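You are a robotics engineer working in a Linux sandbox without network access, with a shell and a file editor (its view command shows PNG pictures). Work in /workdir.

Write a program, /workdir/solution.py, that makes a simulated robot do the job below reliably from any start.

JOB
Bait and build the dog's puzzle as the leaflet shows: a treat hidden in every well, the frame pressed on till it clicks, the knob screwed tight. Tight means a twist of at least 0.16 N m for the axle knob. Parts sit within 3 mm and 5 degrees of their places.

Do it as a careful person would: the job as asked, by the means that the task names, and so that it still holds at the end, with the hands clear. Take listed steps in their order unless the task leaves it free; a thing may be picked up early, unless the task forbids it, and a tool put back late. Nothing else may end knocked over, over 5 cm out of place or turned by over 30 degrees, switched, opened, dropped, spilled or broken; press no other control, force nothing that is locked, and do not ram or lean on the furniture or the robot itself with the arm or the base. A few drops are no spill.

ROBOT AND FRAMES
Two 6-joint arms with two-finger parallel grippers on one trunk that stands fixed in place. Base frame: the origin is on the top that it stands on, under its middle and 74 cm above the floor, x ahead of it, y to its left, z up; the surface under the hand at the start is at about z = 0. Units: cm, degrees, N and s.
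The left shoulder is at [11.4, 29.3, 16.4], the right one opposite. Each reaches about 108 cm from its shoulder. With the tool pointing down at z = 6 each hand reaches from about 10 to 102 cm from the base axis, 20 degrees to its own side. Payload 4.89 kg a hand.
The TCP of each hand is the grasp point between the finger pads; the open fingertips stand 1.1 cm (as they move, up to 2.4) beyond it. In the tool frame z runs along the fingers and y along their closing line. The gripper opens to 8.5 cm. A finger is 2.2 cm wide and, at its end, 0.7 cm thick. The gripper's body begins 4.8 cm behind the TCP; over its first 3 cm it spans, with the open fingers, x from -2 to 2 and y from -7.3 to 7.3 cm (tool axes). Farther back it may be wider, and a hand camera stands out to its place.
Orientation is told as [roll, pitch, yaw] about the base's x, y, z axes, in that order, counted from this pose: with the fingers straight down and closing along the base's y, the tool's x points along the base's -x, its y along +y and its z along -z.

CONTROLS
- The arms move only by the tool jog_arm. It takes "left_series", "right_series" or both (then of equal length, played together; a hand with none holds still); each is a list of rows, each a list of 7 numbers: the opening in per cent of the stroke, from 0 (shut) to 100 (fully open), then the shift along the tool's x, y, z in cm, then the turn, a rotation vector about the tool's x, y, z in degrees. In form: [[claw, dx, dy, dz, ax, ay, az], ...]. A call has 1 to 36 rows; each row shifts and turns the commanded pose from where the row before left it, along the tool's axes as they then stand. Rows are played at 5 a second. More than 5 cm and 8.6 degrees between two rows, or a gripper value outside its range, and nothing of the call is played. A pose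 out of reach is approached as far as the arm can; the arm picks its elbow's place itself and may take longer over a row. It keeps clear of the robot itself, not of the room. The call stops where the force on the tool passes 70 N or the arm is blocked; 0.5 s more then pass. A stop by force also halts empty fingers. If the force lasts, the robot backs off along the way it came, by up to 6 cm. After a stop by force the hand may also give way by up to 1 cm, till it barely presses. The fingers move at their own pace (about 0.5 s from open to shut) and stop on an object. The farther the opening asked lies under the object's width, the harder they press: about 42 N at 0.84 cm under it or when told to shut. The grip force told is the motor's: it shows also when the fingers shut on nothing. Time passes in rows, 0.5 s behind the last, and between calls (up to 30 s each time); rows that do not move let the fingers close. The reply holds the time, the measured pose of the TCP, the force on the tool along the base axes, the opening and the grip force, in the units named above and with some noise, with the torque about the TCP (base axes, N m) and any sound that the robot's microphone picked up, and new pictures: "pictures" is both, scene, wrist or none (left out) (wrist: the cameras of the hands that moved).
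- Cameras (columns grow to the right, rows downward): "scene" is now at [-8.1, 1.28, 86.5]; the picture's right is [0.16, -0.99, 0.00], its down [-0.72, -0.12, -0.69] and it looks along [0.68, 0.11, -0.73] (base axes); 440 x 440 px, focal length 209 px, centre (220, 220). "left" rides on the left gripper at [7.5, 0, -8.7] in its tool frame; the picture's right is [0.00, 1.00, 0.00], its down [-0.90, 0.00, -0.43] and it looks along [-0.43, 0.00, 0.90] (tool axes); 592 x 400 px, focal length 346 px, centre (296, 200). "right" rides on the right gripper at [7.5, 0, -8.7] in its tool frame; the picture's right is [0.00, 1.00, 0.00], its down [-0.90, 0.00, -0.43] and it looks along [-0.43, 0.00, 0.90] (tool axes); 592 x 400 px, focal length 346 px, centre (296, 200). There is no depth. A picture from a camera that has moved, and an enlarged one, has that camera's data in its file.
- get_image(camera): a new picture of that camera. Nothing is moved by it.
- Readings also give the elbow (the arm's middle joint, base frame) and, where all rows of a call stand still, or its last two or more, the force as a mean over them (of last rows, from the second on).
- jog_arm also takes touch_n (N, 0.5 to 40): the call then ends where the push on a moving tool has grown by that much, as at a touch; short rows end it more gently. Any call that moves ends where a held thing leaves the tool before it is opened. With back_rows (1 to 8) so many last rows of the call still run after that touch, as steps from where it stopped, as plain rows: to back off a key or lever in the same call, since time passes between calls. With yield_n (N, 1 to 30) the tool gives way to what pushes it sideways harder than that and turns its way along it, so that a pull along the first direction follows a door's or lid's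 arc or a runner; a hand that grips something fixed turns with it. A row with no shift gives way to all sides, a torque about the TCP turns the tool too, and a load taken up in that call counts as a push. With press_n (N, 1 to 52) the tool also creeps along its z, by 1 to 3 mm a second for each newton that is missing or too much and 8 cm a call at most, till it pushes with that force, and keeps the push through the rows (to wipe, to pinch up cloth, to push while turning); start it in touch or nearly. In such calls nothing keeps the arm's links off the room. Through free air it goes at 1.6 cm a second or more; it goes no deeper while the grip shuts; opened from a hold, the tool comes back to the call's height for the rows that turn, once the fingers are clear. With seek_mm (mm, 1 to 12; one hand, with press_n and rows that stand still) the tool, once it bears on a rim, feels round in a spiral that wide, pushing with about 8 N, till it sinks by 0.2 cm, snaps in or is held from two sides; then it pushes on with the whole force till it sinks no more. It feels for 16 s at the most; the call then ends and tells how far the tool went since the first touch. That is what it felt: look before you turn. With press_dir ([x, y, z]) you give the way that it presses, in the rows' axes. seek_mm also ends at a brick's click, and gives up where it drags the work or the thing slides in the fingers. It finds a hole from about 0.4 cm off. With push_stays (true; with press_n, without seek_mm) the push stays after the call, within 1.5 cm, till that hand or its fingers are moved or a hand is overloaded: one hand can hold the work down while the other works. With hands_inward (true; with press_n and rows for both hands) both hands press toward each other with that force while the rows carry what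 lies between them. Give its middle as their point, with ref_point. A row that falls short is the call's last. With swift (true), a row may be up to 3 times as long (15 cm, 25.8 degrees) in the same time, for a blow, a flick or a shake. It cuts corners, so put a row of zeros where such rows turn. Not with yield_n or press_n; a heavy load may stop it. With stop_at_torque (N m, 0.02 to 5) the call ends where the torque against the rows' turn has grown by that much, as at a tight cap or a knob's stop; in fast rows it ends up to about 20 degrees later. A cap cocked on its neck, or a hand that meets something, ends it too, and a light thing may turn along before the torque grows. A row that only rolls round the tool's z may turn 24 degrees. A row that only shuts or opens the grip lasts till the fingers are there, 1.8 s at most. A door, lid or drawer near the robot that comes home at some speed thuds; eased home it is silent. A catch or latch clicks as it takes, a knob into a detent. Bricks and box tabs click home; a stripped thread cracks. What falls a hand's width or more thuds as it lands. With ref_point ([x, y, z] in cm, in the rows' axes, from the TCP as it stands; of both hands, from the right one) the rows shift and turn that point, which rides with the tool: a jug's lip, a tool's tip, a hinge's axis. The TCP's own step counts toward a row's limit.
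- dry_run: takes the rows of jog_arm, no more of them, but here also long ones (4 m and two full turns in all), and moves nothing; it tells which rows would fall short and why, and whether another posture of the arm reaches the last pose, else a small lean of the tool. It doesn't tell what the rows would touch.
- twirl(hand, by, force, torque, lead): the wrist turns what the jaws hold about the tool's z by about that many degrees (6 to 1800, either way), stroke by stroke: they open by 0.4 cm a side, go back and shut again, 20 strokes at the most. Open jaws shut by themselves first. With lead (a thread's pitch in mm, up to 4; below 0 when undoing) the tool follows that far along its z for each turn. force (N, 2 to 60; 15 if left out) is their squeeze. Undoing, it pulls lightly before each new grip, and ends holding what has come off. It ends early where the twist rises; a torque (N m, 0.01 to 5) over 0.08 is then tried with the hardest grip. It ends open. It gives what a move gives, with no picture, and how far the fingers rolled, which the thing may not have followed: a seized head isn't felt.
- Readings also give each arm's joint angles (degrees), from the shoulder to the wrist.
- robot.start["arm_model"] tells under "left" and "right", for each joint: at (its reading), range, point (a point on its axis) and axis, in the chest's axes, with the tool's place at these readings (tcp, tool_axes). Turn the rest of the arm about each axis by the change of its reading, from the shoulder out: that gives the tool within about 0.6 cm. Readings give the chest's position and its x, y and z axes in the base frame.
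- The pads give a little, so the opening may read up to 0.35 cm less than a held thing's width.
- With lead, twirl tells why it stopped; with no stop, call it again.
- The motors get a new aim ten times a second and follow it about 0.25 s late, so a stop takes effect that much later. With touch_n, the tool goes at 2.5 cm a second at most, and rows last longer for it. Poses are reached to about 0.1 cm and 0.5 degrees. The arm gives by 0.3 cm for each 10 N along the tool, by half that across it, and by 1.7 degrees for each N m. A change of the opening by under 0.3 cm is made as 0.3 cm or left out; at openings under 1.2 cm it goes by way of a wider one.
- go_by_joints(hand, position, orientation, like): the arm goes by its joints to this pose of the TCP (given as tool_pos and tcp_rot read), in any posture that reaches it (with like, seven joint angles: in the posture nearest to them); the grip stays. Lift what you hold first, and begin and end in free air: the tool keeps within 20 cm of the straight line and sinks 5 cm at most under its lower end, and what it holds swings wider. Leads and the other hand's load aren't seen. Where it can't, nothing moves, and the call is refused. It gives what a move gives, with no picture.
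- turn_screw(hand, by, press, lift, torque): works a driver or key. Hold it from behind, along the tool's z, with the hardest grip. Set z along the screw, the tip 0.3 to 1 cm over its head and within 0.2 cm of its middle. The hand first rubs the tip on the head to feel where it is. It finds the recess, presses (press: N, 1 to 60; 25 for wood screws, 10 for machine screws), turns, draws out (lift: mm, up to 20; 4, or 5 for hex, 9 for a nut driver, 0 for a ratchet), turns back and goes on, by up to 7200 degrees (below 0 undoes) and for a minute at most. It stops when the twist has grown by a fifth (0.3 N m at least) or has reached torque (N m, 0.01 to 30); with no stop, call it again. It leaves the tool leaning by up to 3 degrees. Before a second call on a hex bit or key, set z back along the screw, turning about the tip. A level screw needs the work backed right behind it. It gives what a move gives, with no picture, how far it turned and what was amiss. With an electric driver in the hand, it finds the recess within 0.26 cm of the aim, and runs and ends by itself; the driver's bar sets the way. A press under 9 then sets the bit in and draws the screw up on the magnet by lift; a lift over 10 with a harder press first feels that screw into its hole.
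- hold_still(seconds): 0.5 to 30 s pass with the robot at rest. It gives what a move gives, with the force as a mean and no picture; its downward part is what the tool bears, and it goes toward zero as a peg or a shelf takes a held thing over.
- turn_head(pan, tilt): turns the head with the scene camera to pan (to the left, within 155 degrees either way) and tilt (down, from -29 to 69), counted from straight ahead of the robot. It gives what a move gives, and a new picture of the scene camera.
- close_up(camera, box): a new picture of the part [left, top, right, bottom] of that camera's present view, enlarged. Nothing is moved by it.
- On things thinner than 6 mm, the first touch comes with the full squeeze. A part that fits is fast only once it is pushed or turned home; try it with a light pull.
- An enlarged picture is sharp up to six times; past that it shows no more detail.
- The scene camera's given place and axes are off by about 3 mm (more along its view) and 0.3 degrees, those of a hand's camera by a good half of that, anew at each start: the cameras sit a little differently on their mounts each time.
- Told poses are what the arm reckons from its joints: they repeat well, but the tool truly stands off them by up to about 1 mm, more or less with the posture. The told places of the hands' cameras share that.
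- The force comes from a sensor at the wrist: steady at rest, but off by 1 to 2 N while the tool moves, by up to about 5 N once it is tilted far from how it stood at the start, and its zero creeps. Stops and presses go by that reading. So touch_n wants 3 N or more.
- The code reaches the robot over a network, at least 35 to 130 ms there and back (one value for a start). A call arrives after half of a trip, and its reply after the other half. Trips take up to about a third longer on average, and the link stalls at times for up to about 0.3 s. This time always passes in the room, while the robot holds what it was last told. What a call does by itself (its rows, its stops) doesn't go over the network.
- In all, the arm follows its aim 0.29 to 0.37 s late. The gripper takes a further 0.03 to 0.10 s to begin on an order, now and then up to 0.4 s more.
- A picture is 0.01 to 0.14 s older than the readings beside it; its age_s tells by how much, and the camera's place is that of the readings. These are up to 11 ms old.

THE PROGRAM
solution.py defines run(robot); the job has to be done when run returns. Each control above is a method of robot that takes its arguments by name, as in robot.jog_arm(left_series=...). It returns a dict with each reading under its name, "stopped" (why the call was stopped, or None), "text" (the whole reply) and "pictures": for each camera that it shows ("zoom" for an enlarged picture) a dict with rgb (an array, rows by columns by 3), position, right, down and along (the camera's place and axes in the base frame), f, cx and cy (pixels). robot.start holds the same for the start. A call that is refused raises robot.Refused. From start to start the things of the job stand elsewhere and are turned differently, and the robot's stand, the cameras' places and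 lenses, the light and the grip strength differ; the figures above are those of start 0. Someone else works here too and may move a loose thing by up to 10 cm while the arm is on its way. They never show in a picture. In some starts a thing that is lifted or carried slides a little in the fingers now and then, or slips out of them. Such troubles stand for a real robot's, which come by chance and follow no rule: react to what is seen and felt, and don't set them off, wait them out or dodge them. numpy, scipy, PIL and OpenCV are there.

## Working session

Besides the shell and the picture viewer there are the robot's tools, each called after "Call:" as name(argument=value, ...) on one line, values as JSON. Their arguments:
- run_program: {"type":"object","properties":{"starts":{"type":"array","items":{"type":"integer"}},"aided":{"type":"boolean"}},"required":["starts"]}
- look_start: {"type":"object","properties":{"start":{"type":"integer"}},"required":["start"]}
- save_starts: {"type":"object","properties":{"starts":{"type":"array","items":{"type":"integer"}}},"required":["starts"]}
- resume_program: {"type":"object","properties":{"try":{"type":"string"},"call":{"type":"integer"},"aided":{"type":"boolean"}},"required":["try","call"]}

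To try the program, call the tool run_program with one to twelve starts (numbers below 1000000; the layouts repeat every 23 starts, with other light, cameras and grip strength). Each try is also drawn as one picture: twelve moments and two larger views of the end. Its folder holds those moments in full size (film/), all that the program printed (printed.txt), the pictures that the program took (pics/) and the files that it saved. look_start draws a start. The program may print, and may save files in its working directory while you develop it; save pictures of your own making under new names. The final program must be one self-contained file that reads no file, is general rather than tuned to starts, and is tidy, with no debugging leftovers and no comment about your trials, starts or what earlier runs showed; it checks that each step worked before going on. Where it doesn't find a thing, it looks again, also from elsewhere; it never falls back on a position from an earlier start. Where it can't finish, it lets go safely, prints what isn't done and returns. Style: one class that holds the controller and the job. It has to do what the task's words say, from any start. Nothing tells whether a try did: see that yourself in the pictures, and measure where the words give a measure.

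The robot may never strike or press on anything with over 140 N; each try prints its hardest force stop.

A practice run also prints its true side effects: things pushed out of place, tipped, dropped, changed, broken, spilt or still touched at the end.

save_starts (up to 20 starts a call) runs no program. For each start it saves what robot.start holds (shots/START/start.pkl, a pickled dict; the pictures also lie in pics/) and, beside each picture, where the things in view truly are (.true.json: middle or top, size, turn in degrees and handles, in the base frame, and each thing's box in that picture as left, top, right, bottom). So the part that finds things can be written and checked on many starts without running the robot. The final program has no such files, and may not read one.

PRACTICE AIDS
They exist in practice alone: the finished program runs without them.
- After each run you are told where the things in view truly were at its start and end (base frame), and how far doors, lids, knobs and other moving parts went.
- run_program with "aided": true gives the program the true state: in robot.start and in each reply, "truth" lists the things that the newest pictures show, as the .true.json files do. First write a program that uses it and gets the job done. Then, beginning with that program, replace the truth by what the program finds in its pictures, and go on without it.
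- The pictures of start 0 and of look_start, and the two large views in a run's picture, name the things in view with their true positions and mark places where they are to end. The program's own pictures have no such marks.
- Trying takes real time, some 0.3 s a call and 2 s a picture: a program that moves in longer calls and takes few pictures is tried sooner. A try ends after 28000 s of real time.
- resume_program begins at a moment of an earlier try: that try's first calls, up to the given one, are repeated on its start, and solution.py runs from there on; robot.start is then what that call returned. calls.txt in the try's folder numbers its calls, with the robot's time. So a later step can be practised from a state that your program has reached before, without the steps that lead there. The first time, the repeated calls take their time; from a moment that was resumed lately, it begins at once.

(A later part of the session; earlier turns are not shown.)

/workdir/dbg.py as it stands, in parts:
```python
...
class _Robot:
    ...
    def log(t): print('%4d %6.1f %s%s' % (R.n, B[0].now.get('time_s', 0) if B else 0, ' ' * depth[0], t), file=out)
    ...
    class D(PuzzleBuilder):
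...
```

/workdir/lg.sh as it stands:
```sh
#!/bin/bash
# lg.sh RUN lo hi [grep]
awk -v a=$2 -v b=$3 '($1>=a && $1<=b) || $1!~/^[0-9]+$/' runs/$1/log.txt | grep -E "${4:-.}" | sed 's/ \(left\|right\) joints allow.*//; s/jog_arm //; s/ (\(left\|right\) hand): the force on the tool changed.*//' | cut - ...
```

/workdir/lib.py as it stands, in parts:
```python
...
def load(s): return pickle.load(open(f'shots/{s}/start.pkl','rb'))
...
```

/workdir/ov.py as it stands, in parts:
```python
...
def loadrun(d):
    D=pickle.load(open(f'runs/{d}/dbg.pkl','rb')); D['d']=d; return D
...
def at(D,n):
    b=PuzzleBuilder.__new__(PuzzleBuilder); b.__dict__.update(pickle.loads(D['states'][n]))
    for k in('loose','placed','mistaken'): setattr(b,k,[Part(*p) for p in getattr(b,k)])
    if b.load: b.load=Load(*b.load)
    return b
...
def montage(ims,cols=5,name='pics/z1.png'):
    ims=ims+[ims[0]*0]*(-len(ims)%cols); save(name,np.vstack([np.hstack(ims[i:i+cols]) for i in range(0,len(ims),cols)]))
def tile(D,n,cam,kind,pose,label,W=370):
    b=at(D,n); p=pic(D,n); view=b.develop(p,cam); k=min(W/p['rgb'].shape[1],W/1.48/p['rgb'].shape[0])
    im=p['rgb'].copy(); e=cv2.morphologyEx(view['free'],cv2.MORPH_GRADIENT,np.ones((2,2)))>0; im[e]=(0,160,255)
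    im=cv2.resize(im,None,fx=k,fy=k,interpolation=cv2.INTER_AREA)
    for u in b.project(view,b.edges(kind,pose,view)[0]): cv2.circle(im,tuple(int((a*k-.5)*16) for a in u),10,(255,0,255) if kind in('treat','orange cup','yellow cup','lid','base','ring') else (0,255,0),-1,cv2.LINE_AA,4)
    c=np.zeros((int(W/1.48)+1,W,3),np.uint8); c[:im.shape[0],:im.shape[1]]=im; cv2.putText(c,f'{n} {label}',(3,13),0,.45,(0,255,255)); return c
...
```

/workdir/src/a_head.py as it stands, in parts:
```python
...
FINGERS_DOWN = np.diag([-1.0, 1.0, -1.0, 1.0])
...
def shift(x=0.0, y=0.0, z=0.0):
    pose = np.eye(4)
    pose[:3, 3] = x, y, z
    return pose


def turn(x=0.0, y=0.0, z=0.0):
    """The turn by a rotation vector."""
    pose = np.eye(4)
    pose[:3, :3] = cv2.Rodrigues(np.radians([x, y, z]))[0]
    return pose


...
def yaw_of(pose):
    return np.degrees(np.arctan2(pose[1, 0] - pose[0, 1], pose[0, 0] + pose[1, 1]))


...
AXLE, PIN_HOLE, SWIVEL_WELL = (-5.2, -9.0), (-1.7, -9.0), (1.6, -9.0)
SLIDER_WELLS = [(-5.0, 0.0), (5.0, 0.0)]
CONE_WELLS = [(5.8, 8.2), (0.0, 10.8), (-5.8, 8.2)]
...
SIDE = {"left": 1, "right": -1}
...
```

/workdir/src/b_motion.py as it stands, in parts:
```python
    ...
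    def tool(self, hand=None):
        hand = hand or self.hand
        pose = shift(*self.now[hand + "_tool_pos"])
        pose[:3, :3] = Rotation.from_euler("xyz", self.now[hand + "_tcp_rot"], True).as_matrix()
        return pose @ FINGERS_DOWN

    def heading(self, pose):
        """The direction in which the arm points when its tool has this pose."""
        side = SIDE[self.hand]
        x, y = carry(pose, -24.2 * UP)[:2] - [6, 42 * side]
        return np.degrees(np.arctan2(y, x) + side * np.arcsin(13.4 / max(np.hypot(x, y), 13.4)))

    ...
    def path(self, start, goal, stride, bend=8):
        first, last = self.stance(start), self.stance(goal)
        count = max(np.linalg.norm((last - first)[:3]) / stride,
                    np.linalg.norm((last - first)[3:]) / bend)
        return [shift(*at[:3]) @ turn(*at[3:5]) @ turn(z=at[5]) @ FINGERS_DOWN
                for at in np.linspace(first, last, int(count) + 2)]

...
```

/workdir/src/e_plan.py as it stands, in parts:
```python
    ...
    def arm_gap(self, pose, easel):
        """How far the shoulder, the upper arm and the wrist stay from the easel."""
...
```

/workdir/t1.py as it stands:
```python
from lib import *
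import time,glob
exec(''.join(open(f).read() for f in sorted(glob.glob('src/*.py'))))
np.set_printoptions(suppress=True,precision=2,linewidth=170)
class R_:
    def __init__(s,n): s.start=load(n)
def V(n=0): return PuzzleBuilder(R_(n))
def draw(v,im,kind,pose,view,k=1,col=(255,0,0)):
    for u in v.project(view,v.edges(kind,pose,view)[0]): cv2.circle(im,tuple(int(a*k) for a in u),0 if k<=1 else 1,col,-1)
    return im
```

View /workdir/pics/z1.png

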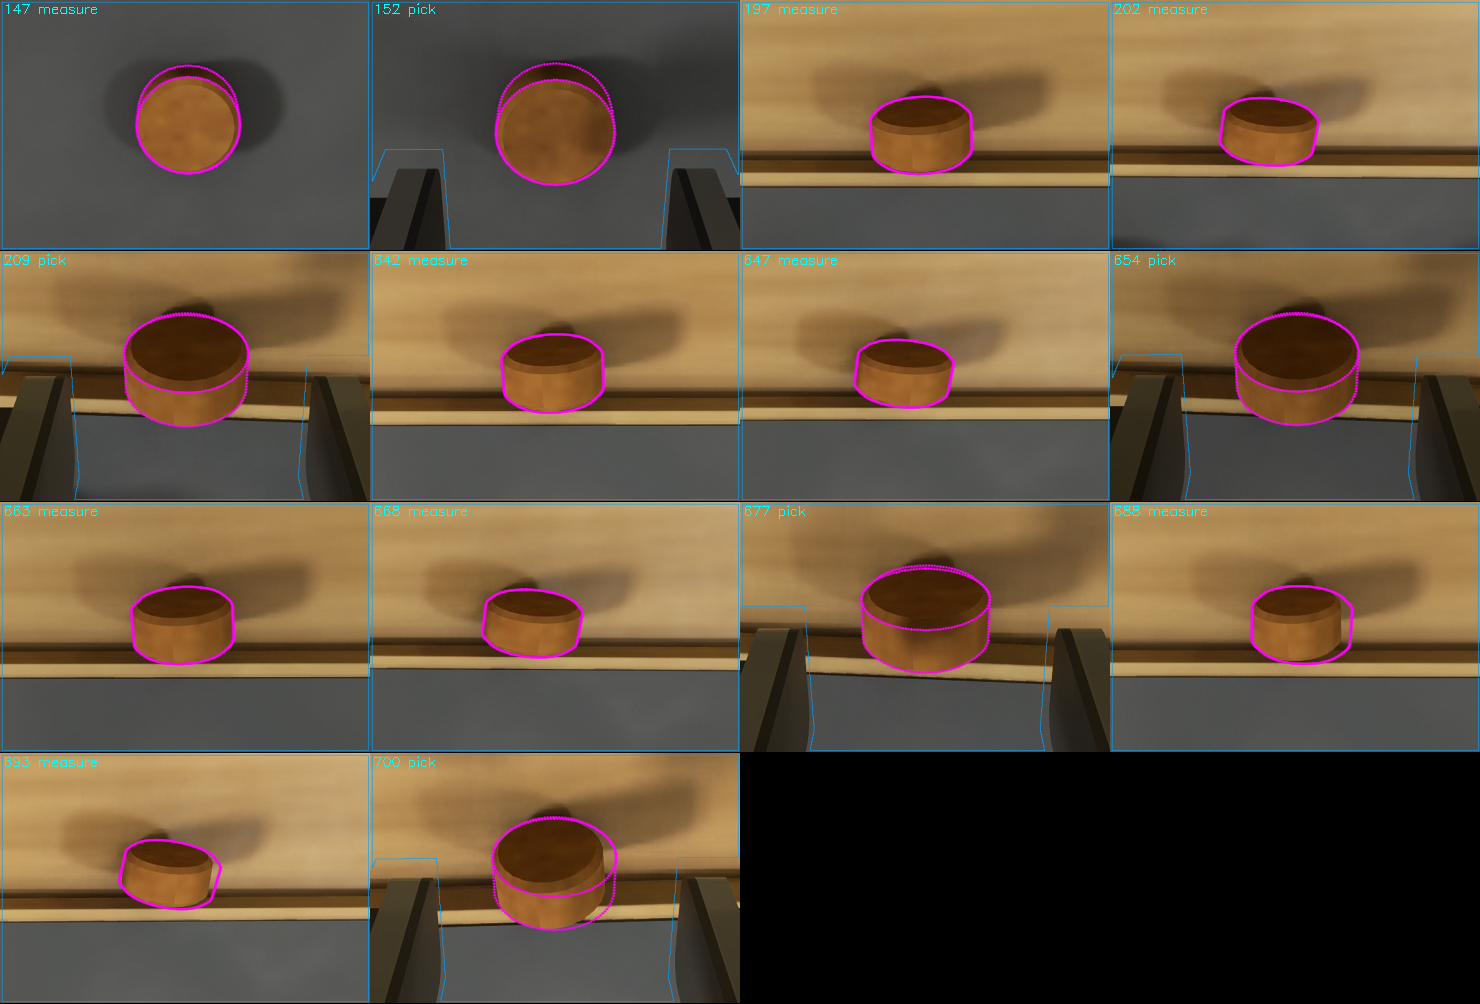

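```bash
cd /workdir && W=330 ./lg.sh 017_start37 203 211 "dry|reach"; W=200 ./lg.sh 017_start37 648 673 "dry"; grep -E "^ 478" runs/017_start24/log.txt | head -1 | cut -c1-420; W=170 ./lg.sh 017_start24 455 477 "locate|plan_grip|pick|free_place"; echo; W=170 ./lg.sh 017_start42 62 112 "measure|plan_grip|pick|free_place|touch"; echo; W=150 ./lg.sh 017_start36 396 462 "best_fit|measure|plan_grip|pick|survey|touch" | sed 's/ T\[[^]]*\]//'; echo;  W=150 ./lg.sh 017_start36 715 770 "best_fit|measure|plan_grip|pick|survey|has_col"
```

```text
 203  241.4   * dry left hand would fall short: row 1, 2 (row 1: the arm would meet the robot's body; short by 2.6 cm and 3.0 degr
 204  241.4   * dry left hand would fall short: row 1, 2 (row 1: the arm would meet the robot's body; short by 5.2 cm and 10.0 deg
 211  249.0  * {'touch_n': 5} pos[33.71, 34.2, 3.49] rot[0.1, -8.8, 2.8] F[0.3, 0.3, 0.3] T[-0.03, 0.05, 0.0] w4.05 g0.0 left hand out of reach, approached as far as the arm can: row 8 (row 8: the arm would meet the robot's body; short by 0.4 cm and 0.0 degrees)
 648  782.2   * dry left hand would fall short: row 1, 2 (row 1: the arm would meet the robot's body; short by 2.5 cm and 3.0 degr
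 649  782.2   * dry left hand would fall short: row 1, 2 (row 1: the arm would meet the robot's body; short by 5.2 cm and 10.0 deg
 669  801.1   * dry left hand would fall short: row 1, 2 (row 1: the arm would meet the robot's body; short by 2.6 cm and 4.0 degr
 670  801.1   * dry left hand would fall short: row 1, 2 (row 1: the arm would meet the robot's body; short by 5.2 cm and 10.0 deg
 671  801.1   * dry left hand would fall short: row 2 (row 2: the arm would meet the robot's body; short by 0.6 cm and 0.0 degrees
 672  801.1   * dry left hand would fall short: row 1, 2 (row 1: the arm would meet the robot's body; short by 7.1 cm and 19.0 deg
 478  549.0  * jog_arm {} pos[43.94, 24.98, 23.05] rot[-0.8, 19.4, 59.9] F[1.8, 0.3, -1.3] T[-0.07, 0.19, -0.06] w3.44 g0.1 right hand out of reach, approached as far as the arm can: row 4 (row 4: joint 3 at its end (1 is at the shoulder); short by 2.8 cm and 0.0 degrees) / the right upper arm leant on something, up to 112 N / hardest press of base, trunk or arm so far: 108 N / stops so far: 1 / stopped in row 5 (rig
 460  527.5 locate(cone) -> (cone <36.02 8.82 0.97 y-1.6 t28.5> 0.71)  cpu3.5
 463  527.5  plan_grip(cone) -> (<36.02 8.82 0.97 y0.4 t28.5> <0.39 0.00 5.45 y0.0 t20.0> 3.70) 
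 471  539.5 pick(cone) -> None in hand <1.43 -0.02 -5.37 y0.1 t20.1> w2.21 g36.7
 472  539.5  free_place() -> <43.24 23.46 6.54 y59.8 t20.1> 

  70   87.8  measure((treat <50.65 15.92 1.00 y-0.0 t0.0> 0.82)) -> (treat <50.70 15.86 1.00 y0.1 t0.0> 0.93) 
  71   87.8  plan_grip(treat) -> (<50.70 15.86 1.00 y-0.0 t0.0> <0.00 0.00 2.69 y-15.0 t0.0> 4.10) 
  77   94.0  * {'touch_n': 5} pos[50.62, 15.89, 4.43] rot[-0.1, 0.0, -15.2] F[0.1, 0.3, -0.3] T[0.09, 0.04, 0.0] w4.04 g0.0 stopped in row 8
  78   97.3  pick !! something is in the way of the treat
  89  106.8  measure((treat <70.64 -2.42 1.00 y-0.0 t0.0> 0.66)) -> (treat <70.59 -2.52 0.62 y0.2 t32.3> 0.78)  cpu2.3
  98  106.8  plan_grip(treat) -> (<70.59 -2.52 0.62 y-179.4 t32.3> <1.03 0.00 2.58 y0.0 t50.0> 4.10) 
 104  117.3  * {'touch_n': 5} pos[71.15, -2.41, 3.33] rot[-0.1, 17.4, -179.3] F[-0.8, -1.6, 1.5] T[0.22, -0.03, 0.08] w4.08 g0.1 
 106  122.2 pick(treat) -> None in hand <1.34 0.08 -2.46 y-0.1 t49.7> w2.44 g9.3
 107  122.2  free_place() -> <63.56 4.75 3.61 y60.1 t49.7> 
 110  130.3  * {'touch_n': 4} pos[63.54, 4.73, 3.63] rot[0.3, 49.8, 60.4] F[3.6, -0.1, -2.3] T[-0.21, 0.47, -0.39] w2.44 g9.9 

 398  465.7  * {'touch_n': 5} pos[64.43, -21.95, 3.08] rot[-0.2, 0.1, 90.0] F[-0.8, 0.1, -0.3] w7.32 g0.2 
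 400  470.5 pick(frame) -> None in hand <0.01 -0.03 -2.10 y-0.0 t0.2> w5.76 g33.2
 402  471.9  * {} pos[49.94, 8.05, 14.27] rot[-0.3, -0.3, -0.1] F[-0.3, -0.4, 0.5] w4.84 g0.1 stopped in row 12 (right hand): the
 414  485.3   best_fit(frame  (V409 V414)) -> (frame <51.46 8.50 3.47 y-0.7 t16.5> 0.37)  cpu2.3
 421  496.4  survey(((-12 30) (-2 12))) -> None con 41.6 35.7 0.91; con 34.0 47.0 0.72; con 39.9 26.8 0.67; fra 50.6 4.8 0.58; lid 46.7 -14.6 0.70; ye
 427  502.1   best_fit(frame  (V427)) -> (frame <49.58 4.38 3.23 y0.2 t0.0> 0.37) 
 432  507.0   best_fit(frame  (V427 V432)) -> (frame <49.58 4.36 3.19 y0.2 t0.1> 0.31) 
 432  507.0   best_fit(frame  (V427 V432)) -> (frame <51.21 4.47 3.72 y0.1 t12.1> 0.72) 
 432  507.0  measure((frame <50.65 4.78 1.00 y0.1 t0.0> 0.43)) -> (frame <51.21 4.47 3.72 y0.1 t12.1> 0.72)  cpu2.4
 433  507.0  plan_grip(frame) -> (<51.21 4.47 3.72 y0.1 t12.1> <0.00 0.00 2.09 y0.0 t0.0> 7.30) 
 439  513.9  * {'touch_n': 5} pos[51.12, 4.05, 5.76] rot[12.2, -0.4, 0.0] F[-0.6, -0.3, -0.8] w7.32 g0.1 
 441  518.8 pick(frame) -> None in hand <0.08 0.01 -2.14 y0.3 t0.1> w5.76 g33.4
 446  522.7   best_fit(frame  (V446)) -> (frame <50.01 8.11 6.08 y-0.3 t0.8> 0.65) 
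 453  530.8  * {'touch_n': 6, 'yield_n': 2} pos[49.92, 8.03, 6.31] rot[0.3, 0.4, 0.3] F[-0.1, 0.7, 0.4] w5.76 g33.3 
 458  537.6  * {'touch_n': 4} pos[49.97, 7.96, 7.26] rot[-0.1, -0.2, -0.3] F[-0.5, 0.3, 1.0] w3.88 g0.4 stopped in row 7
 460  543.5  * {} pos[50.0, 7.96, 7.56] rot[-0.1, 0.1, -0.2] F[-1.0, -0.5, -0.2] w3.96 g0.1 stopped in row 4 (right hand): the he

 715  804.2  * {} pos[54.6, 13.35, 11.45] rot[0.0, 0.5, -17.5] F[0.5, 0.6, -0.8] T[-0.09, 0.09, 0.01] w2.2 g0.0 stopped in row 11 (left hand): the hel
 723  813.8  best_fit(treat  (V723)) -> (treat <51.58 -0.62 3.87 y-1.4 t0.1> 0.42) 
 729  817.4  best_fit(treat  (V729)) -> (treat <51.40 -1.35 3.86 y1.5 t0.1> 0.37) 
 739  824.5   best_fit(treat  (V734 V739)) -> (treat <56.19 16.69 5.06 y-35.1 t32.1> 0.52)  cpu1.6
 739  824.5   has_colour() -> False 
 745  831.5   best_fit(treat  (V745)) -> (treat <69.87 50.56 0.96 y-0.2 t0.0> 0.91) 
 745  831.5  measure((treat <69.91 50.47 1.00 y0.1 t0.0> 0.83)) -> (treat <69.87 50.56 0.96 y-0.2 t0.0> 0.91) 
 746  831.5  plan_grip(treat) -> (<69.87 50.56 0.96 y0.0 t0.0> <0.00 0.00 2.69 y15.0 t0.0> 4.10) 
 754  843.2 pick(treat) -> None in hand <-0.01 0.02 -2.79 y-14.8 t0.2> w2.48 g8.5
 759  850.0   best_fit(treat  (V759)) -> (treat <51.74 -0.97 6.53 y-44.9 t0.4> 0.83) 
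```

```bash
cd /workdir && cat > ov2.py <<'E'
"""ov2.py RUN:lo-hi[:kind] ... -> last fit per picture"""
from ov import *
out=[]
for a in sys.argv[1:]:
    d,r,*k=a.split(':'); lo,hi=map(int,r.split('-')); D=loadrun(d); ims=[]
    for who,kind,pose,views in D['fits']:
        if (kind in k if k else kind not in('base','mat')):
            ims+=[(v['n'],(D,v['n'],v['cam'],kind,pose,d[-7:]+' '+who)) for v in views if lo<=v['n']<=hi]
    out+=list(dict(ims).values())
out=out[:20]; montage([tile(*i) for i in out],min(4,len(out)))
E
python3 ov2.py 017_start42:62-104 017_start36:403-445 017_start36:730-760
```

```text
(no output)
```

View /workdir/pics/z1.png

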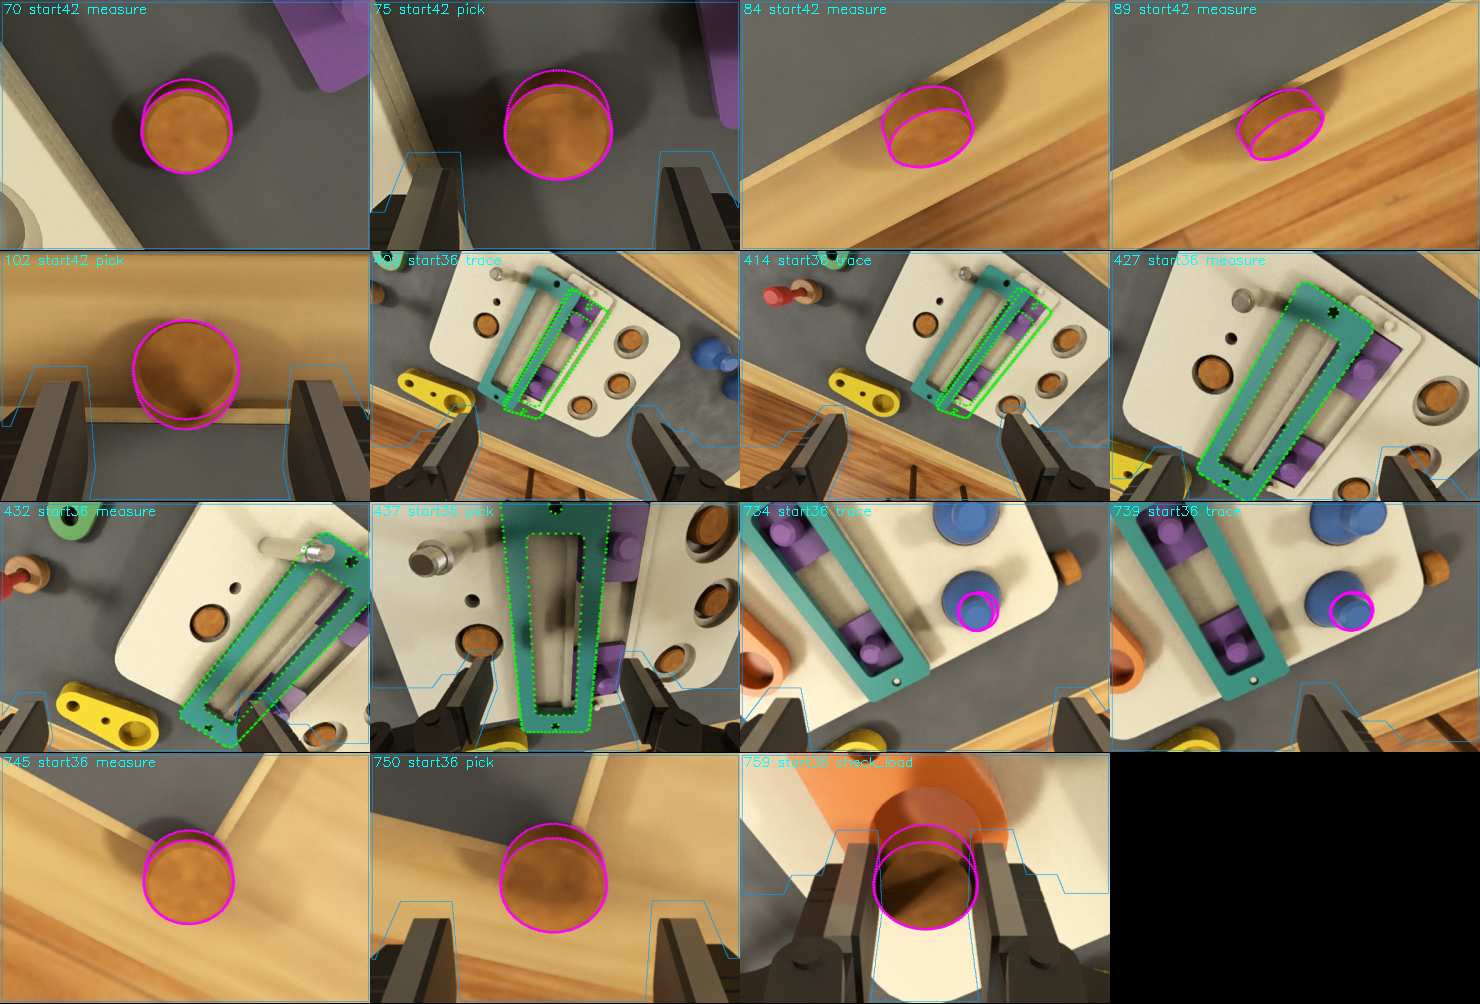

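```bash
cd /workdir && grep -c -E "leant|hardest press" runs/01[247]_*/log.txt; grep -o -E "^ *[0-9]+|the (left|right) [a-z ]* leant[^/]*|hardest press[^/]*" runs/017_start24/log.txt | grep -B1 -E "leant" | head -20 | tr '\n' ' '; echo; grep -E "find_easel|best_fit\(easel" runs/017_start24/log.txt | cut -c1-120; cat > t14.py <<'E'
import re,glob,collections,sys
S=collections.defaultdict(list)
for f in sorted(glob.glob('runs/01[4789]_*/log.txt')+glob.glob('runs/02*/log.txt')):
    L=open(f).read().split('\n'); step=None; last=[]
    for l in L:
        m=re.search(r'=== STEP (-?\d+)',l)
        if m: step=int(m[1]); last=[]
        m=re.search(r'best_fit\((.*?)  .*> ([-\d.]+)\)',l)
        if m: last.append(float(m[2]))
        m=re.search(r'sits\((.*?) <.*-> (\w+)',l)
        if m: S[(m[1]+(str(step) if step in(13,15) else ''),m[2])]+=last[-1:] if m[2]=='True' else last[-2:]
for k,v in sorted(S.items()): print(k,len(v),sorted(v)[:6] if k[1]=='True' else sorted(v)[-6:])
E
python3 t14.py; python3 - <<'E'
from ov import *
D=loadrun('017_start24'); n=max(k for k in D['states'] if isinstance(k,int) and k<472); b=at(D,n)
for k in range(460,493):
    if k in D['replies'] and D['replies'][k][0]=='jog_arm':
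        b.now.update(D['replies'][k][2]); t=b.tool(); print(k,t[:3,3],b.now['right_tcp_rot'],'gap %.1f'%b.arm_gap(t,b.easel),b.now['right_elbow'],b.now['right_joint angles'],'leant' in b.now['text'])
E
```

```text
runs/012_start2/log.txt:0
runs/012_start4/log.txt:0
runs/012_start8/log.txt:0
runs/014_start12/log.txt:0
runs/014_start14/log.txt:0
runs/014_start4/log.txt:1
runs/017_start23/log.txt:0
runs/017_start24/log.txt:15
runs/017_start36/log.txt:0
runs/017_start37/log.txt:0
runs/017_start42/log.txt:0
runs/017_start43/log.txt:0
 478 the right upper arm leant on something, up to 112 N  --  479 the right upper arm leant on something, up to 77 N  --  480 the right upper arm leant on something, up to 73 N  --  481 the right upper arm leant on something, up to 69 N  --  482 the right upper arm leant on something, up to 42 N  --  483 the right upper arm leant on something, up to 25 N  --  484 the right upper arm leant on something, up to 16 N  
   6    4.8  best_fit(easel  (V6)) -> (easel <28.00 9.41 0.00 y-1.3 t0.0> 0.60) 
   6    4.8 find_easel() -> None 
  45   63.4   best_fit(easel  (V45)) -> (easel <28.04 0.18 0.00 y-0.8 t0.0> 0.63) 
  45   63.4  find_easel() -> None 
('cone', 'True') 21 [0.63, 0.64, 0.64, 0.65, 0.65, 0.66]
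('frame', 'True') 8 [0.61, 0.66, 0.66, 0.68, 0.71, 0.72]
('knob', 'True') 6 [0.67, 0.69, 0.69, 0.7, 0.71, 0.71]
('lid', 'True') 6 [0.81, 0.85, 0.85, 0.86, 0.86, 0.87]
('orange cup', 'True') 7 [0.77, 0.78, 0.78, 0.78, 0.78, 0.8]
('pin', 'True') 6 [0.67, 0.68, 0.69, 0.7, 0.74, 0.74]
('ring', 'False') 2 [0.37, 0.47]
('ring', 'True') 6 [0.87, 0.87, 0.88, 0.88, 0.89, 0.9]
('slider', 'True') 16 [0.68, 0.7, 0.7, 0.71, 0.72, 0.72]
('treat', 'True') 52 [0.76, 0.78, 0.78, 0.79, 0.8, 0.81]
('treat13', 'False') 2 [0.37, 0.42]
('treat13', 'True') 6 [0.78, 0.79, 0.8, 0.82, 0.84, 0.89]
('treat15', 'False') 4 [0.41, 0.41, 0.43, 0.44]
('treat15', 'True') 6 [0.68, 0.78, 0.8, 0.86, 0.89, 0.91]
('yellow cup', 'True') 6 [0.75, 0.77, 0.77, 0.78, 0.78, 0.82]
464 [33.2   8.81 16.22] [-0.2, -8.6, 0.3] gap 12.3 [11.7, -33.81, 57.7] [51.3, 13.5, 0.0, 104.6, 123.4, 96.8, 50.7] False
465 [33.24  8.84  9.43] [0.2, -8.5, 0.8] gap 7.8 [14.0, -31.0, 56.69] [51.1, 18.6, 0.0, 109.6, 133.9, 96.4, 50.0] False
468 [33.33  8.73  8.89] [-0.3, -8.4, 0.3] gap 7.7 [14.31, -30.69, 56.5] [51.1, 19.2, 0.0, 109.6, 134.0, 96.7, 50.5] False
469 [33.81  8.81  6.05] [-0.3, -8.4, 0.3] gap 6.7 [15.59, -29.1, 55.7] [50.8, 22.2, 0.0, 110.6, 138.0, 96.7, 50.1] False
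470 [33.81  8.81  6.07] [-0.2, -8.4, 0.3] gap 6.7 [15.61, -29.1, 55.79] [50.8, 22.2, 0.0, 110.6, 138.0, 96.6, 50.1] False
471 [33.81  8.84  9.02] [-0.2, -8.4, 0.3] gap 8.1 [14.4, -30.63, 56.5] [50.8, 19.5, 0.0, 109.1, 133.7, 96.7, 50.2] False
473 [33.78  8.84  9.54] [-0.3, -8.4, 0.3] gap 8.4 [14.2, -30.9, 56.62] [50.8, 19.0, 0.0, 108.8, 133.0, 96.7, 50.2] False
474 [43.18 23.45  9.63] [0.3, 19.6, 60.1] gap 1.5 [26.89, -14.99, 41.7] [51.1, 53.5, 0.0, 45.3, 79.3, 92.8, -8.5] False
475 [43.25 23.47  6.59] [-0.7, 20.2, 59.7] gap 1.0 [27.22, -14.41, 40.7] [51.3, 55.1, 0.0, 46.7, 81.9, 93.6, -7.9] False
476 [43.25 23.47  6.58] [-0.7, 20.2, 59.7] gap 1.0 [27.22, -14.41, 40.7] [51.3, 55.1, 0.0, 46.7, 81.9, 93.6, -7.9] False
477 [43.94 24.78 10.75] [-0.7, 20.2, 59.7] gap 0.5 [27.58, -13.7, 39.59] [51.5, 56.9, 0.0, 37.1, 74.0, 93.6, -7.7] False
478 [43.94 24.98 23.05] [-0.8, 19.4, 59.9] gap -1.3 [28.59, -12.29, 36.79] [51.6, 61.4, 0.0, 10.2, 52.5, 93.5, -7.9] True
479 [43.83 24.97 24.53] [-0.8, 18.6, 60.0] gap -1.6 [28.9, -12.0, 36.0] [51.6, 62.6, 0.0, 5.6, 49.8, 93.5, -7.9] True
480 [43.6  24.99 25.63] [-0.9, 17.8, 60.1] gap -1.5 [28.68, -12.12, 36.4] [51.7, 62.0, 0.0, 5.0, 49.5, 93.4, -7.9] True
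481 [43.14 24.9  27.35] [-1.0, 16.8, 60.0] gap -1.4 [28.68, -11.88, 36.0] [52.0, 62.5, 0.0, 1.2, 47.2, 93.3, -7.7] True
482 [42.93 24.85 27.83] [-1.0, 16.6, 60.1] gap -1.2 [28.62, -11.91, 36.21] [52.0, 62.2, 0.0, 1.1, 47.0, 93.3, -7.8] True
483 [42.88 24.74 28.23] [-1.0, 16.5, 60.2] gap -1.5 [28.51, -11.99, 36.4] [52.0, 61.9, 0.0, 1.1, 46.9, 93.3, -7.8] True
484 [42.86 24.59 28.58] [-1.0, 16.3, 60.2] gap -0.8 [28.5, -12.09, 36.62] [52.0, 61.6, 0.0, 1.1, 46.7, 93.3, -7.9] True
485 [42.91 24.47 28.94] [-1.0, 16.1, 60.2] gap -0.8 [28.5, -12.2, 36.79] [51.9, 61.3, 0.0, 1.1, 46.6, 93.3, -8.0] True
486 [42.78 24.29 29.71] [-0.8, 15.7, 60.3] gap -0.6 [28.4, -12.42, 37.21] [51.8, 60.7, 0.0, 1.1, 46.4, 93.0, -8.2] False
487 [42.77 24.22 30.09] [-1.2, 15.5, 60.1] gap -1.0 [28.2, -12.59, 37.5] [51.9, 60.2, 0.0, 1.7, 46.8, 93.4, -8.0] False
488 [42.64 24.12 30.48] [-1.2, 15.3, 60.1] gap -0.5 [28.19, -12.6, 37.62] [51.9, 60.1, 0.0, 1.1, 46.3, 93.4, -8.0] False
489 [42.65 24.01 30.78] [-1.0, 15.1, 60.2] gap -0.2 [28.01, -12.9, 38.21] [51.8, 59.2, 0.0, 2.6, 47.0, 93.1, -8.2] False
490 [42.56 23.94 31.2 ] [-1.0, 14.8, 60.2] gap -0.0 [27.89, -13.12, 38.59] [51.8, 58.5, 0.0, 3.4, 47.3, 93.1, -8.2] False
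491 [42.53 23.8  31.56] [-1.0, 14.7, 60.2] gap -0.1 [28.09, -12.92, 38.09] [51.7, 59.3, 0.0, 1.2, 46.0, 93.1, -8.2] False
492 [42.42 23.7  31.98] [-1.0, 14.5, 60.2] gap 0.0 [28.0, -13.0, 38.3] [51.7, 59.0, 0.0, 1.1, 45.8, 93.1, -8.2] False
```

```bash
cd /workdir && grep -E "leant|hardest press" runs/014_start4/log.txt | cut -c1-400; cat > t15.py <<'E'
"""least arm gap to the easel over each run"""
from ov import *
for d in sys.argv[1:]:
    d=d.split('/')[-1]; D=loadrun(d); ns=sorted(k for k in D['states'] if isinstance(k,int)); rows=[]; prev={}
    for k,(name,a,r) in D['replies'].items():
        if name!='jog_arm' or k<8: continue
        b=at(D,min([n for n in ns if n>k] or ns[-1:])); b.now.update(r)
        if b.easel is None: continue
        for h in SIDE:
            b.hand=h; t=b.tool()
            if h in prev and np.abs(prev[h]-t).max()>.3:
                rows.append((min(b.arm_gap(p,b.easel) for p in b.path(prev[h],t,3)),k,h[0],t[:3,3].round(0).tolist(),'leant' in r['text']))
            prev[h]=t
    rows.sort(); print(d,' | '.join('%.1f #%d %s %s%s'%(g,k,h,p,' LEANT'*l) for g,k,h,p,l in [r for r in rows if r[2]=='l'][:2]+[r for r in rows if r[2]=='r'][:2]))
E
python3 t15.py runs/017_* runs/014_*
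```

```text
 509  583.8   * jog_arm {} pos[20.26, 56.89, 16.3] rot[-0.4, 0.0, 59.9] F[0.1, -0.7, -0.3] T[0.1, 0.01, 0.01] w8.52 g0.1 the left upper arm leant on something, up to 8 N
017_start23 0.4 #223 l [55.0, 8.0, 8.0] | 0.8 #214 l [74.0, 41.0, 16.0] | 5.6 #358 r [64.0, -22.0, 3.0] | 5.6 #360 r [64.0, -22.0, 6.0]
017_start24 1.3 #289 l [49.0, 50.0, 16.0] | 1.3 #299 l [50.0, 41.0, 7.0] | -1.6 #479 r [44.0, 25.0, 25.0] LEANT | -1.6 #480 r [44.0, 25.0, 26.0] LEANT
017_start36 -0.9 #787 l [65.0, -5.0, 4.0] | -0.9 #789 l [65.0, -5.0, 7.0] | 1.8 #670 r [65.0, -16.0, 3.0] | 1.8 #672 r [65.0, -16.0, 7.0]
017_start37 3.0 #293 l [34.0, 49.0, 16.0] | 3.0 #294 l [34.0, 49.0, 7.0] | 3.1 #446 r [65.0, -22.0, 3.0] | 3.1 #448 r [65.0, -22.0, 6.0]
017_start42 1.0 #110 l [64.0, 5.0, 4.0] | 1.0 #112 l [65.0, 8.0, 6.0] | 2.0 #548 r [38.0, -47.0, 16.0] | 2.0 #538 r [37.0, -45.0, 16.0]
017_start43 0.9 #548 l [55.0, 56.0, 36.0] | 0.9 #475 l [47.0, 52.0, 18.0] | 1.8 #374 r [64.0, -17.0, 3.0] | 1.8 #376 r [65.0, -17.0, 6.0]
014_start12 2.3 #86 l [63.0, 7.0, 4.0] | 2.3 #88 l [63.0, 7.0, 7.0] | 2.3 #351 r [65.0, -22.0, 3.0] | 2.3 #353 r [65.0, -22.0, 6.0]
014_start14 2.9 #121 l [66.0, 28.0, 4.0] | 2.9 #123 l [66.0, 28.0, 7.0] | 6.2 #302 r [36.0, -32.0, 34.0] | 6.3 #294 r [13.0, -9.0, 34.0]
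014_start4 -0.5 #342 l [29.0, 45.0, 16.0] | -0.4 #538 l [29.0, 53.0, 16.0] | 1.0 #631 r [60.0, 0.0, 4.0] | 1.0 #633 r [60.0, 1.0, 8.0]
```

```bash
cd /workdir && cat lib.py | head -30; python3 - <<'E'
import pickle
E=pickle.load(open('easels.pkl','rb')); print(type(E), list(E.items())[:1] if isinstance(E,dict) else E[:1])
E
ls shots | tr '\n' ' '
```

```text
import pickle,sys,json,numpy as np,cv2
def load(s): return pickle.load(open(f'shots/{s}/start.pkl','rb'))
def proj(p,P):
    d=np.asarray(P,float)-np.asarray(p['position'])
    z=d@np.asarray(p['along'])
    return np.stack([p['cx']+p['f']*(d@np.asarray(p['right']))/z,p['cy']+p['f']*(d@np.asarray(p['down']))/z],-1)
def ortho(p,x0,x1,y0,y1,z,s):
    xs=x1-(np.arange(int((x1-x0)*s))+.5)/s; ys=y1-(np.arange(int((y1-y0)*s))+.5)/s
    X,Y=np.meshgrid(xs,ys,indexing='ij')
    uv=proj(p,np.stack([X,Y,np.full_like(X,z)],-1)).astype(np.float32)-.5
    return cv2.remap(p['rgb'],uv[...,0],uv[...,1],cv2.INTER_CUBIC)
def save(n,im): cv2.imwrite(n,np.ascontiguousarray(im[:,:,::-1]) if im.ndim==3 else im)
def loadpic(n):
    p=json.load(open(n.replace('.png','.json')))
    p['rgb']=cv2.imread(n)[:,:,::-1].copy()
    for k in('position','right','down','along'): p[k]=np.array(p[k])
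    return p
<class 'dict'> [(0, array([[ 0.99904095, -0.04378558,  0.        , 32.10018964],
       [ 0.04378558,  0.99904095,  0.        ,  2.87995915],
       [ 0.        ,  0.        ,  1.        ,  0.        ],
       [ 0.        ,  0.        ,  0.        ,  1.        ]]))]
0 1 10 11 12 13 14 15 16 17 18 19 2 20 21 22 3 4 5 6 7 8 9 
```

```bash
cd /workdir && cat > t16.py <<'E'
from t1 import *
E=pickle.load(open('easels.pkl','rb'))
b=V(0)
def truth(n):
    T={}
    for f in glob.glob(f'shots/{n}/pics/*.true.json'):
        J=json.load(open(f)); J=J if isinstance(J,list) else J['things']
        for t in J:
            if 'middle' in t: T[(t['name'],*np.round(t['middle'],0))]=t
    return list(T.values())
if __name__=='__main__':
  for n in range(23):
    T=truth(n); B=[t for t in T if 'base' in t['name'] or 'pin' in t['name']]
    B=B[0]; bx,by=np.array(B['middle'][:2])-([5.5,-23.5] if 'pin' in B['name'] else 0)
    P=[t['middle'] for t in T if any(k in t['name'] for k in('cup','lid','ring','slider','cone','treat','knob','pin'))]
    def g(h,x,y,z,e,yaws=(0,)):
        b.hand=h; return max(b.arm_gap(shift(x,y,z)@turn(z=w)@shift(-1.5*(len(yaws)>1))@FINGERS_DOWN,e) for w in yaws)
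    out=[]
    for dx,ey in ((0,None),(0,0),(0,-2),(2,-1)):
        e=shift(dx,0 if ey is None else ey-E[n][1,3])@E[n]
        lw=min(g('left',bx+x,by+y,z,e) for x,y in SLIDER_WELLS+CONE_WELLS+[SWIVEL_WELL] for z in (6,12,20))
        lp=min(g('left',x,y,z,e) for x,y,_ in P if y>by for z in (3.5,16))
        rp=min(g('right',x,y,z,e) for x,y,_ in P+[(bx+14.5,by-30,0),(bx,by,0)] if y<=by for z in (3.5,16))
        out.append('%4.1f %4.1f %4.1f'%(lw,lp,rp))
    print('%2d B(%2.0f %3.0f) E(%4.1f %4.1f %4.1f)'%(n,bx,by,*E[n][:2,3],yaw_of(E[n])),' | '.join(out))
E
python3 t16.py; python3 - <<'E'
import sys; sys.argv=['x']
from ov import *
D=loadrun('014_start4'); b=at(D,min(k for k in D['states'] if isinstance(k,int) and k>509))
for k in (504,505,506,507,508,509):
    r=D['replies'][k]
    if r[0]=='jog_arm': b.now.update(r[2]); print(k,b.tool()[:3,3],b.arm_gap(b.tool(),b.easel),b.now['left_joint angles'],b.heading(b.tool()),b.easel[:3,3],yaw_of(b.easel))
E
```

```text
508 [31.66 51.6  16.29] 0.9664254739221771 [-49.8, -33.7, 0.0, 140.4, 106.5, 90.0, 130.2] 49.78179832297495 [26.77  0.41  0.  ] 1.4885444511455228
509 [20.26 56.89 16.3 ] 3.9188680154745965 [-87.3, -52.0, 0.0, 145.0, 92.8, 89.7, -27.4] 87.32655268092354 [26.77  0.41  0.  ] 1.4885444511455228Traceback (most recent call last):
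  File "/workdir/t16.py", line 14, in <module>
    B=B[0]; bx,by=np.array(B['middle'][:2])-([5.5,-23.5] if 'pin' in B['name'] else 0)
      ~^^^
IndexError: list index out of range
```

```bash
cd /workdir && ls shots/0 shots/0/pics | tr '\n' ' '; head -c 400 $(find shots/0 -name "*scene.true.json" | head -1)
```

```text
shots/0: pics start.pkl  shots/0/pics: 000_left.json 000_left.png 000_left.true.json 000_right.json 000_right.png 000_right.true.json 000_scene.json 000_scene.png 000_scene.true.json {"time_s": 0.0, "things": [{"name": "swivel cup", "centre": [43.8, -30.5, 2.0], "size": [4.8, 10.8, 2.0], "yaw": 90.0, "tilt": 0, "foot_top_z": [1.0, 3.0], "box": [302, 263, 315, 287]}, {"name": "swivel cup", "centre": [43.8, -22.5, 2.0], "size": [4.8, 10.8, 2.0], "yaw": 90.0, "tilt": 0, "foot_top_z": [1.0, 3.0], "box": [285, 261, 296, 284]}, {"name": "swivel lid", "centre": [40.9, -16.1, 1.5], "s
```

```bash
cd /workdir && sed -i "s/'middle'/'centre'/g" t16.py && python3 t16.py
```

```text
 0 B(50   8) E(32.1  2.9  2.5)  4.6  1.1  5.8 |  6.1  3.5  3.7 |  7.5  5.2  2.5 |  8.2  5.3  4.5
 1 B(50   3) E(28.2 10.1 -1.8)  1.9 -5.0 10.9 |  4.0  1.5  2.4 |  5.3  3.3  0.4 |  6.0  3.3  1.9
 2 B(50  -2) E(29.2 -0.1 -6.2)  5.6  2.1  2.0 |  5.6  2.0  2.1 |  6.3  3.7  0.4 |  7.5  3.6  2.4
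 3 B(50   8) E(29.4  4.5 -0.6)  2.4 -2.2  6.4 |  4.5  2.0  2.3 |  5.9  3.8  0.6 |  6.5  3.4  2.4
 4 B(45  13) E(26.1  1.0  4.3)  2.5 -0.9  0.3 |  3.5  0.0  0.0 |  5.4  1.7 -0.1 |  5.2  1.9  1.5
 5 B(50   8) E(28.0  0.0 -0.9)  3.6  1.5  1.9 |  3.6  1.5  1.9 |  5.1  3.2  0.0 |  5.6  3.2  1.7
 6 B(50  -2) E(29.2  3.8 -1.3)  3.4 -0.7  5.6 |  4.6  2.2  2.1 |  5.6  4.0  0.3 |  6.5  4.0  2.2
 7 B(50   8) E(27.7  5.7  1.0)  0.2 -3.4  7.0 |  3.3  1.3  1.5 |  5.0  3.0 -0.3 |  5.3  3.0  1.5
 8 B(50   8) E(29.3  9.1 -0.7)  2.2 -5.0 10.4 |  4.5  2.0  2.2 |  5.9  3.7  0.5 |  6.5  3.6  2.4
 9 B(50   8) E(28.8  1.2  0.2)  3.3  0.9  3.1 |  4.1  1.8  2.0 |  5.5  3.5  0.3 |  6.1  3.7  2.1
10 B(50   8) E(29.0  6.2  3.8)  0.5 -3.1  1.9 |  4.1  1.9 -1.9 |  5.8  3.6 -2.1 |  6.0  3.7 -0.7
11 B(50  13) E(32.0 16.7 -0.4)  3.8 -5.7 14.6 |  6.0  3.5  3.4 |  7.3  5.0  2.2 |  8.1  5.4  4.1
12 B(50   8) E(31.1 11.1  0.3)  3.5 -5.1  7.1 |  5.6  3.0  1.5 |  6.9  4.6  1.3 |  7.7  4.9  0.8
13 B(50   8) E(29.1 11.0 -5.4)  3.1 -4.5 12.4 |  5.0  2.0  3.0 |  6.1  3.8  1.1 |  7.0  3.9  2.6
14 B(50   8) E(31.7 14.0 -4.5)  5.1 -4.7 15.4 |  6.9  3.2  3.6 |  7.9  4.7  1.9 |  9.0  5.1  3.7
15 B(50   8) E(31.0  8.8 -2.1)  4.2 -4.6 10.9 |  5.9  2.1  3.1 |  7.1  3.9  1.5 |  8.0  3.8  3.3
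16 B(50  13) E(28.3 12.3 -2.1)  0.8 -5.1 11.3 |  3.5  1.6  1.9 |  5.0  3.3  0.1 |  5.6  3.3  1.8Traceback (most recent call last):
  File "/workdir/t16.py", line 14, in <module>
    B=B[0]; bx,by=np.array(B['centre'][:2])-([5.5,-23.5] if 'pin' in B['name'] else 0)
      ~^^^
IndexError: list index out of range
```

```bash
cd /workdir && cat > t17.py <<'E'
from t16 import *
print(' '.join('%d:(%.0f,%.0f,%.0f)'%(n,*E[n][:2,3],yaw_of(E[n])) for n in range(23)))
e=shift(28.5,0); b.hand='left'
ys=range(-28,61,8)
for z in (4,20):
    print('z',z,'   '+' '.join('%5d'%y for y in ys))
    for x in range(26,75,6): print('x',x,'  '+' '.join('%5.1f'%b.arm_gap(shift(x,y,z)@FINGERS_DOWN,e) for y in ys))
for n in range(23):
    T=truth(n); e=shift(max(28.5-E[n][0,3],0),-E[n][1,3])@E[n]; o=[]
    for t in T:
        if any(k in t['name'] for k in('cup','lid','ring','slider','cone','treat','knob','pin')):
            x,y,_=t['centre']; b.hand='left' if y>0 else 'right'; g=b.arm_gap(shift(x,y,3.5)@FINGERS_DOWN,e)
            L=any(k in t['name'] for k in('puzzle slider','cone','treat'))
            if g<1.3 or (L and y<12) or (not L and y>-5): o.append('%s(%.0f,%.0f) %.1f'%(t['name'].split()[-1],x,y,g))
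    if o: print(n,'; '.join(o))
E
python3 t17.py
```

```text
0:(32,3,3) 1:(28,10,-2) 2:(29,-0,-6) 3:(29,4,-1) 4:(26,1,4) 5:(28,0,-1) 6:(29,4,-1) 7:(28,6,1) 8:(29,9,-1) 9:(29,1,0) 10:(29,6,4) 11:(32,17,-0) 12:(31,11,0) 13:(29,11,-5) 14:(32,14,-4) 15:(31,9,-2) 16:(28,12,-2) 17:(28,2,-8) 18:(31,3,-1) 19:(31,-0,-5) 20:(29,10,-2) 21:(32,-1,-5) 22:(29,1,6)
z 4      -28   -20   -12    -4     4    12    20    28    36    44    52    60
x 26     3.7   3.3   2.8   2.2   1.4   0.5   0.2   3.6   1.9   0.5   2.5   8.3
x 32     7.7   7.9   7.4   6.8   6.1   5.2   4.7   6.2   2.5   1.9   4.2   6.5
x 38     5.7   7.1   8.3   9.0   9.2   8.7   7.4   5.5   3.1   1.6   2.5   4.4
x 44     3.5   5.0   6.2   7.0   7.2   6.8   5.8   4.5   3.3   1.9   1.8   3.0
x 50     0.9   2.8   4.1   4.9   5.3   5.1   4.5   3.6   3.1   2.1   1.6   2.2
x 56    -2.1   0.4   1.8   2.9   3.4   3.5   3.3   2.9   2.8   2.4   1.7   1.8
x 62    -4.6  -2.3  -0.5   0.8   1.7   2.1   2.2   2.3   2.7   2.7   1.8   1.6
x 68    -4.8  -4.9  -3.1  -1.2   0.1   0.9   1.4   2.0   2.7   3.0   2.0   1.6
x 74    -4.8  -5.2  -4.5  -2.8  -1.2   0.0   1.0   1.8   2.7   3.2   2.2   1.7
z 20      -28   -20   -12    -4     4    12    20    28    36    44    52    60
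x 26    11.8  13.8  14.9  14.6  14.3  14.0  11.1   6.3   1.9   0.7  -1.4   3.0
x 32     9.8  11.9  13.3  14.1  14.1  13.1  10.1   6.2   2.5   1.9   1.2   3.7
x 38     7.7   9.8  11.3  12.1  12.2  11.4   9.4   6.1   3.1   1.6   2.5   4.3
x 44     5.3   7.6   9.2  10.1  10.2   9.6   8.3   6.1   3.5   1.9   1.8   3.0
x 50     2.5   5.1   6.9   7.9   8.2   7.8   6.9   5.5   3.8   2.1   1.6   2.2
x 56    -1.4   2.4   4.5   5.7   6.2   6.1   5.4   4.4   3.5   2.4   1.7   1.8
x 62    -4.7  -0.9   1.8   3.4   4.1   4.3   4.0   3.5   3.1   2.7   1.8   1.6
x 68    -4.8  -4.9  -1.3   0.9   2.1   2.6   2.7   2.7   2.7   3.0   2.0   1.6
x 74    -4.9  -4.9  -4.4  -1.7   0.1   1.1   1.7   2.1   2.6   3.2   2.2   1.7
1 cone(35,9) 7.3
2 cone(36,12) 6.4
10 treat(69,7) 0.9
12 treat(63,8) 3.0
19 treat(71,-2) 0.4
21 treat(68,8) 2.3
```

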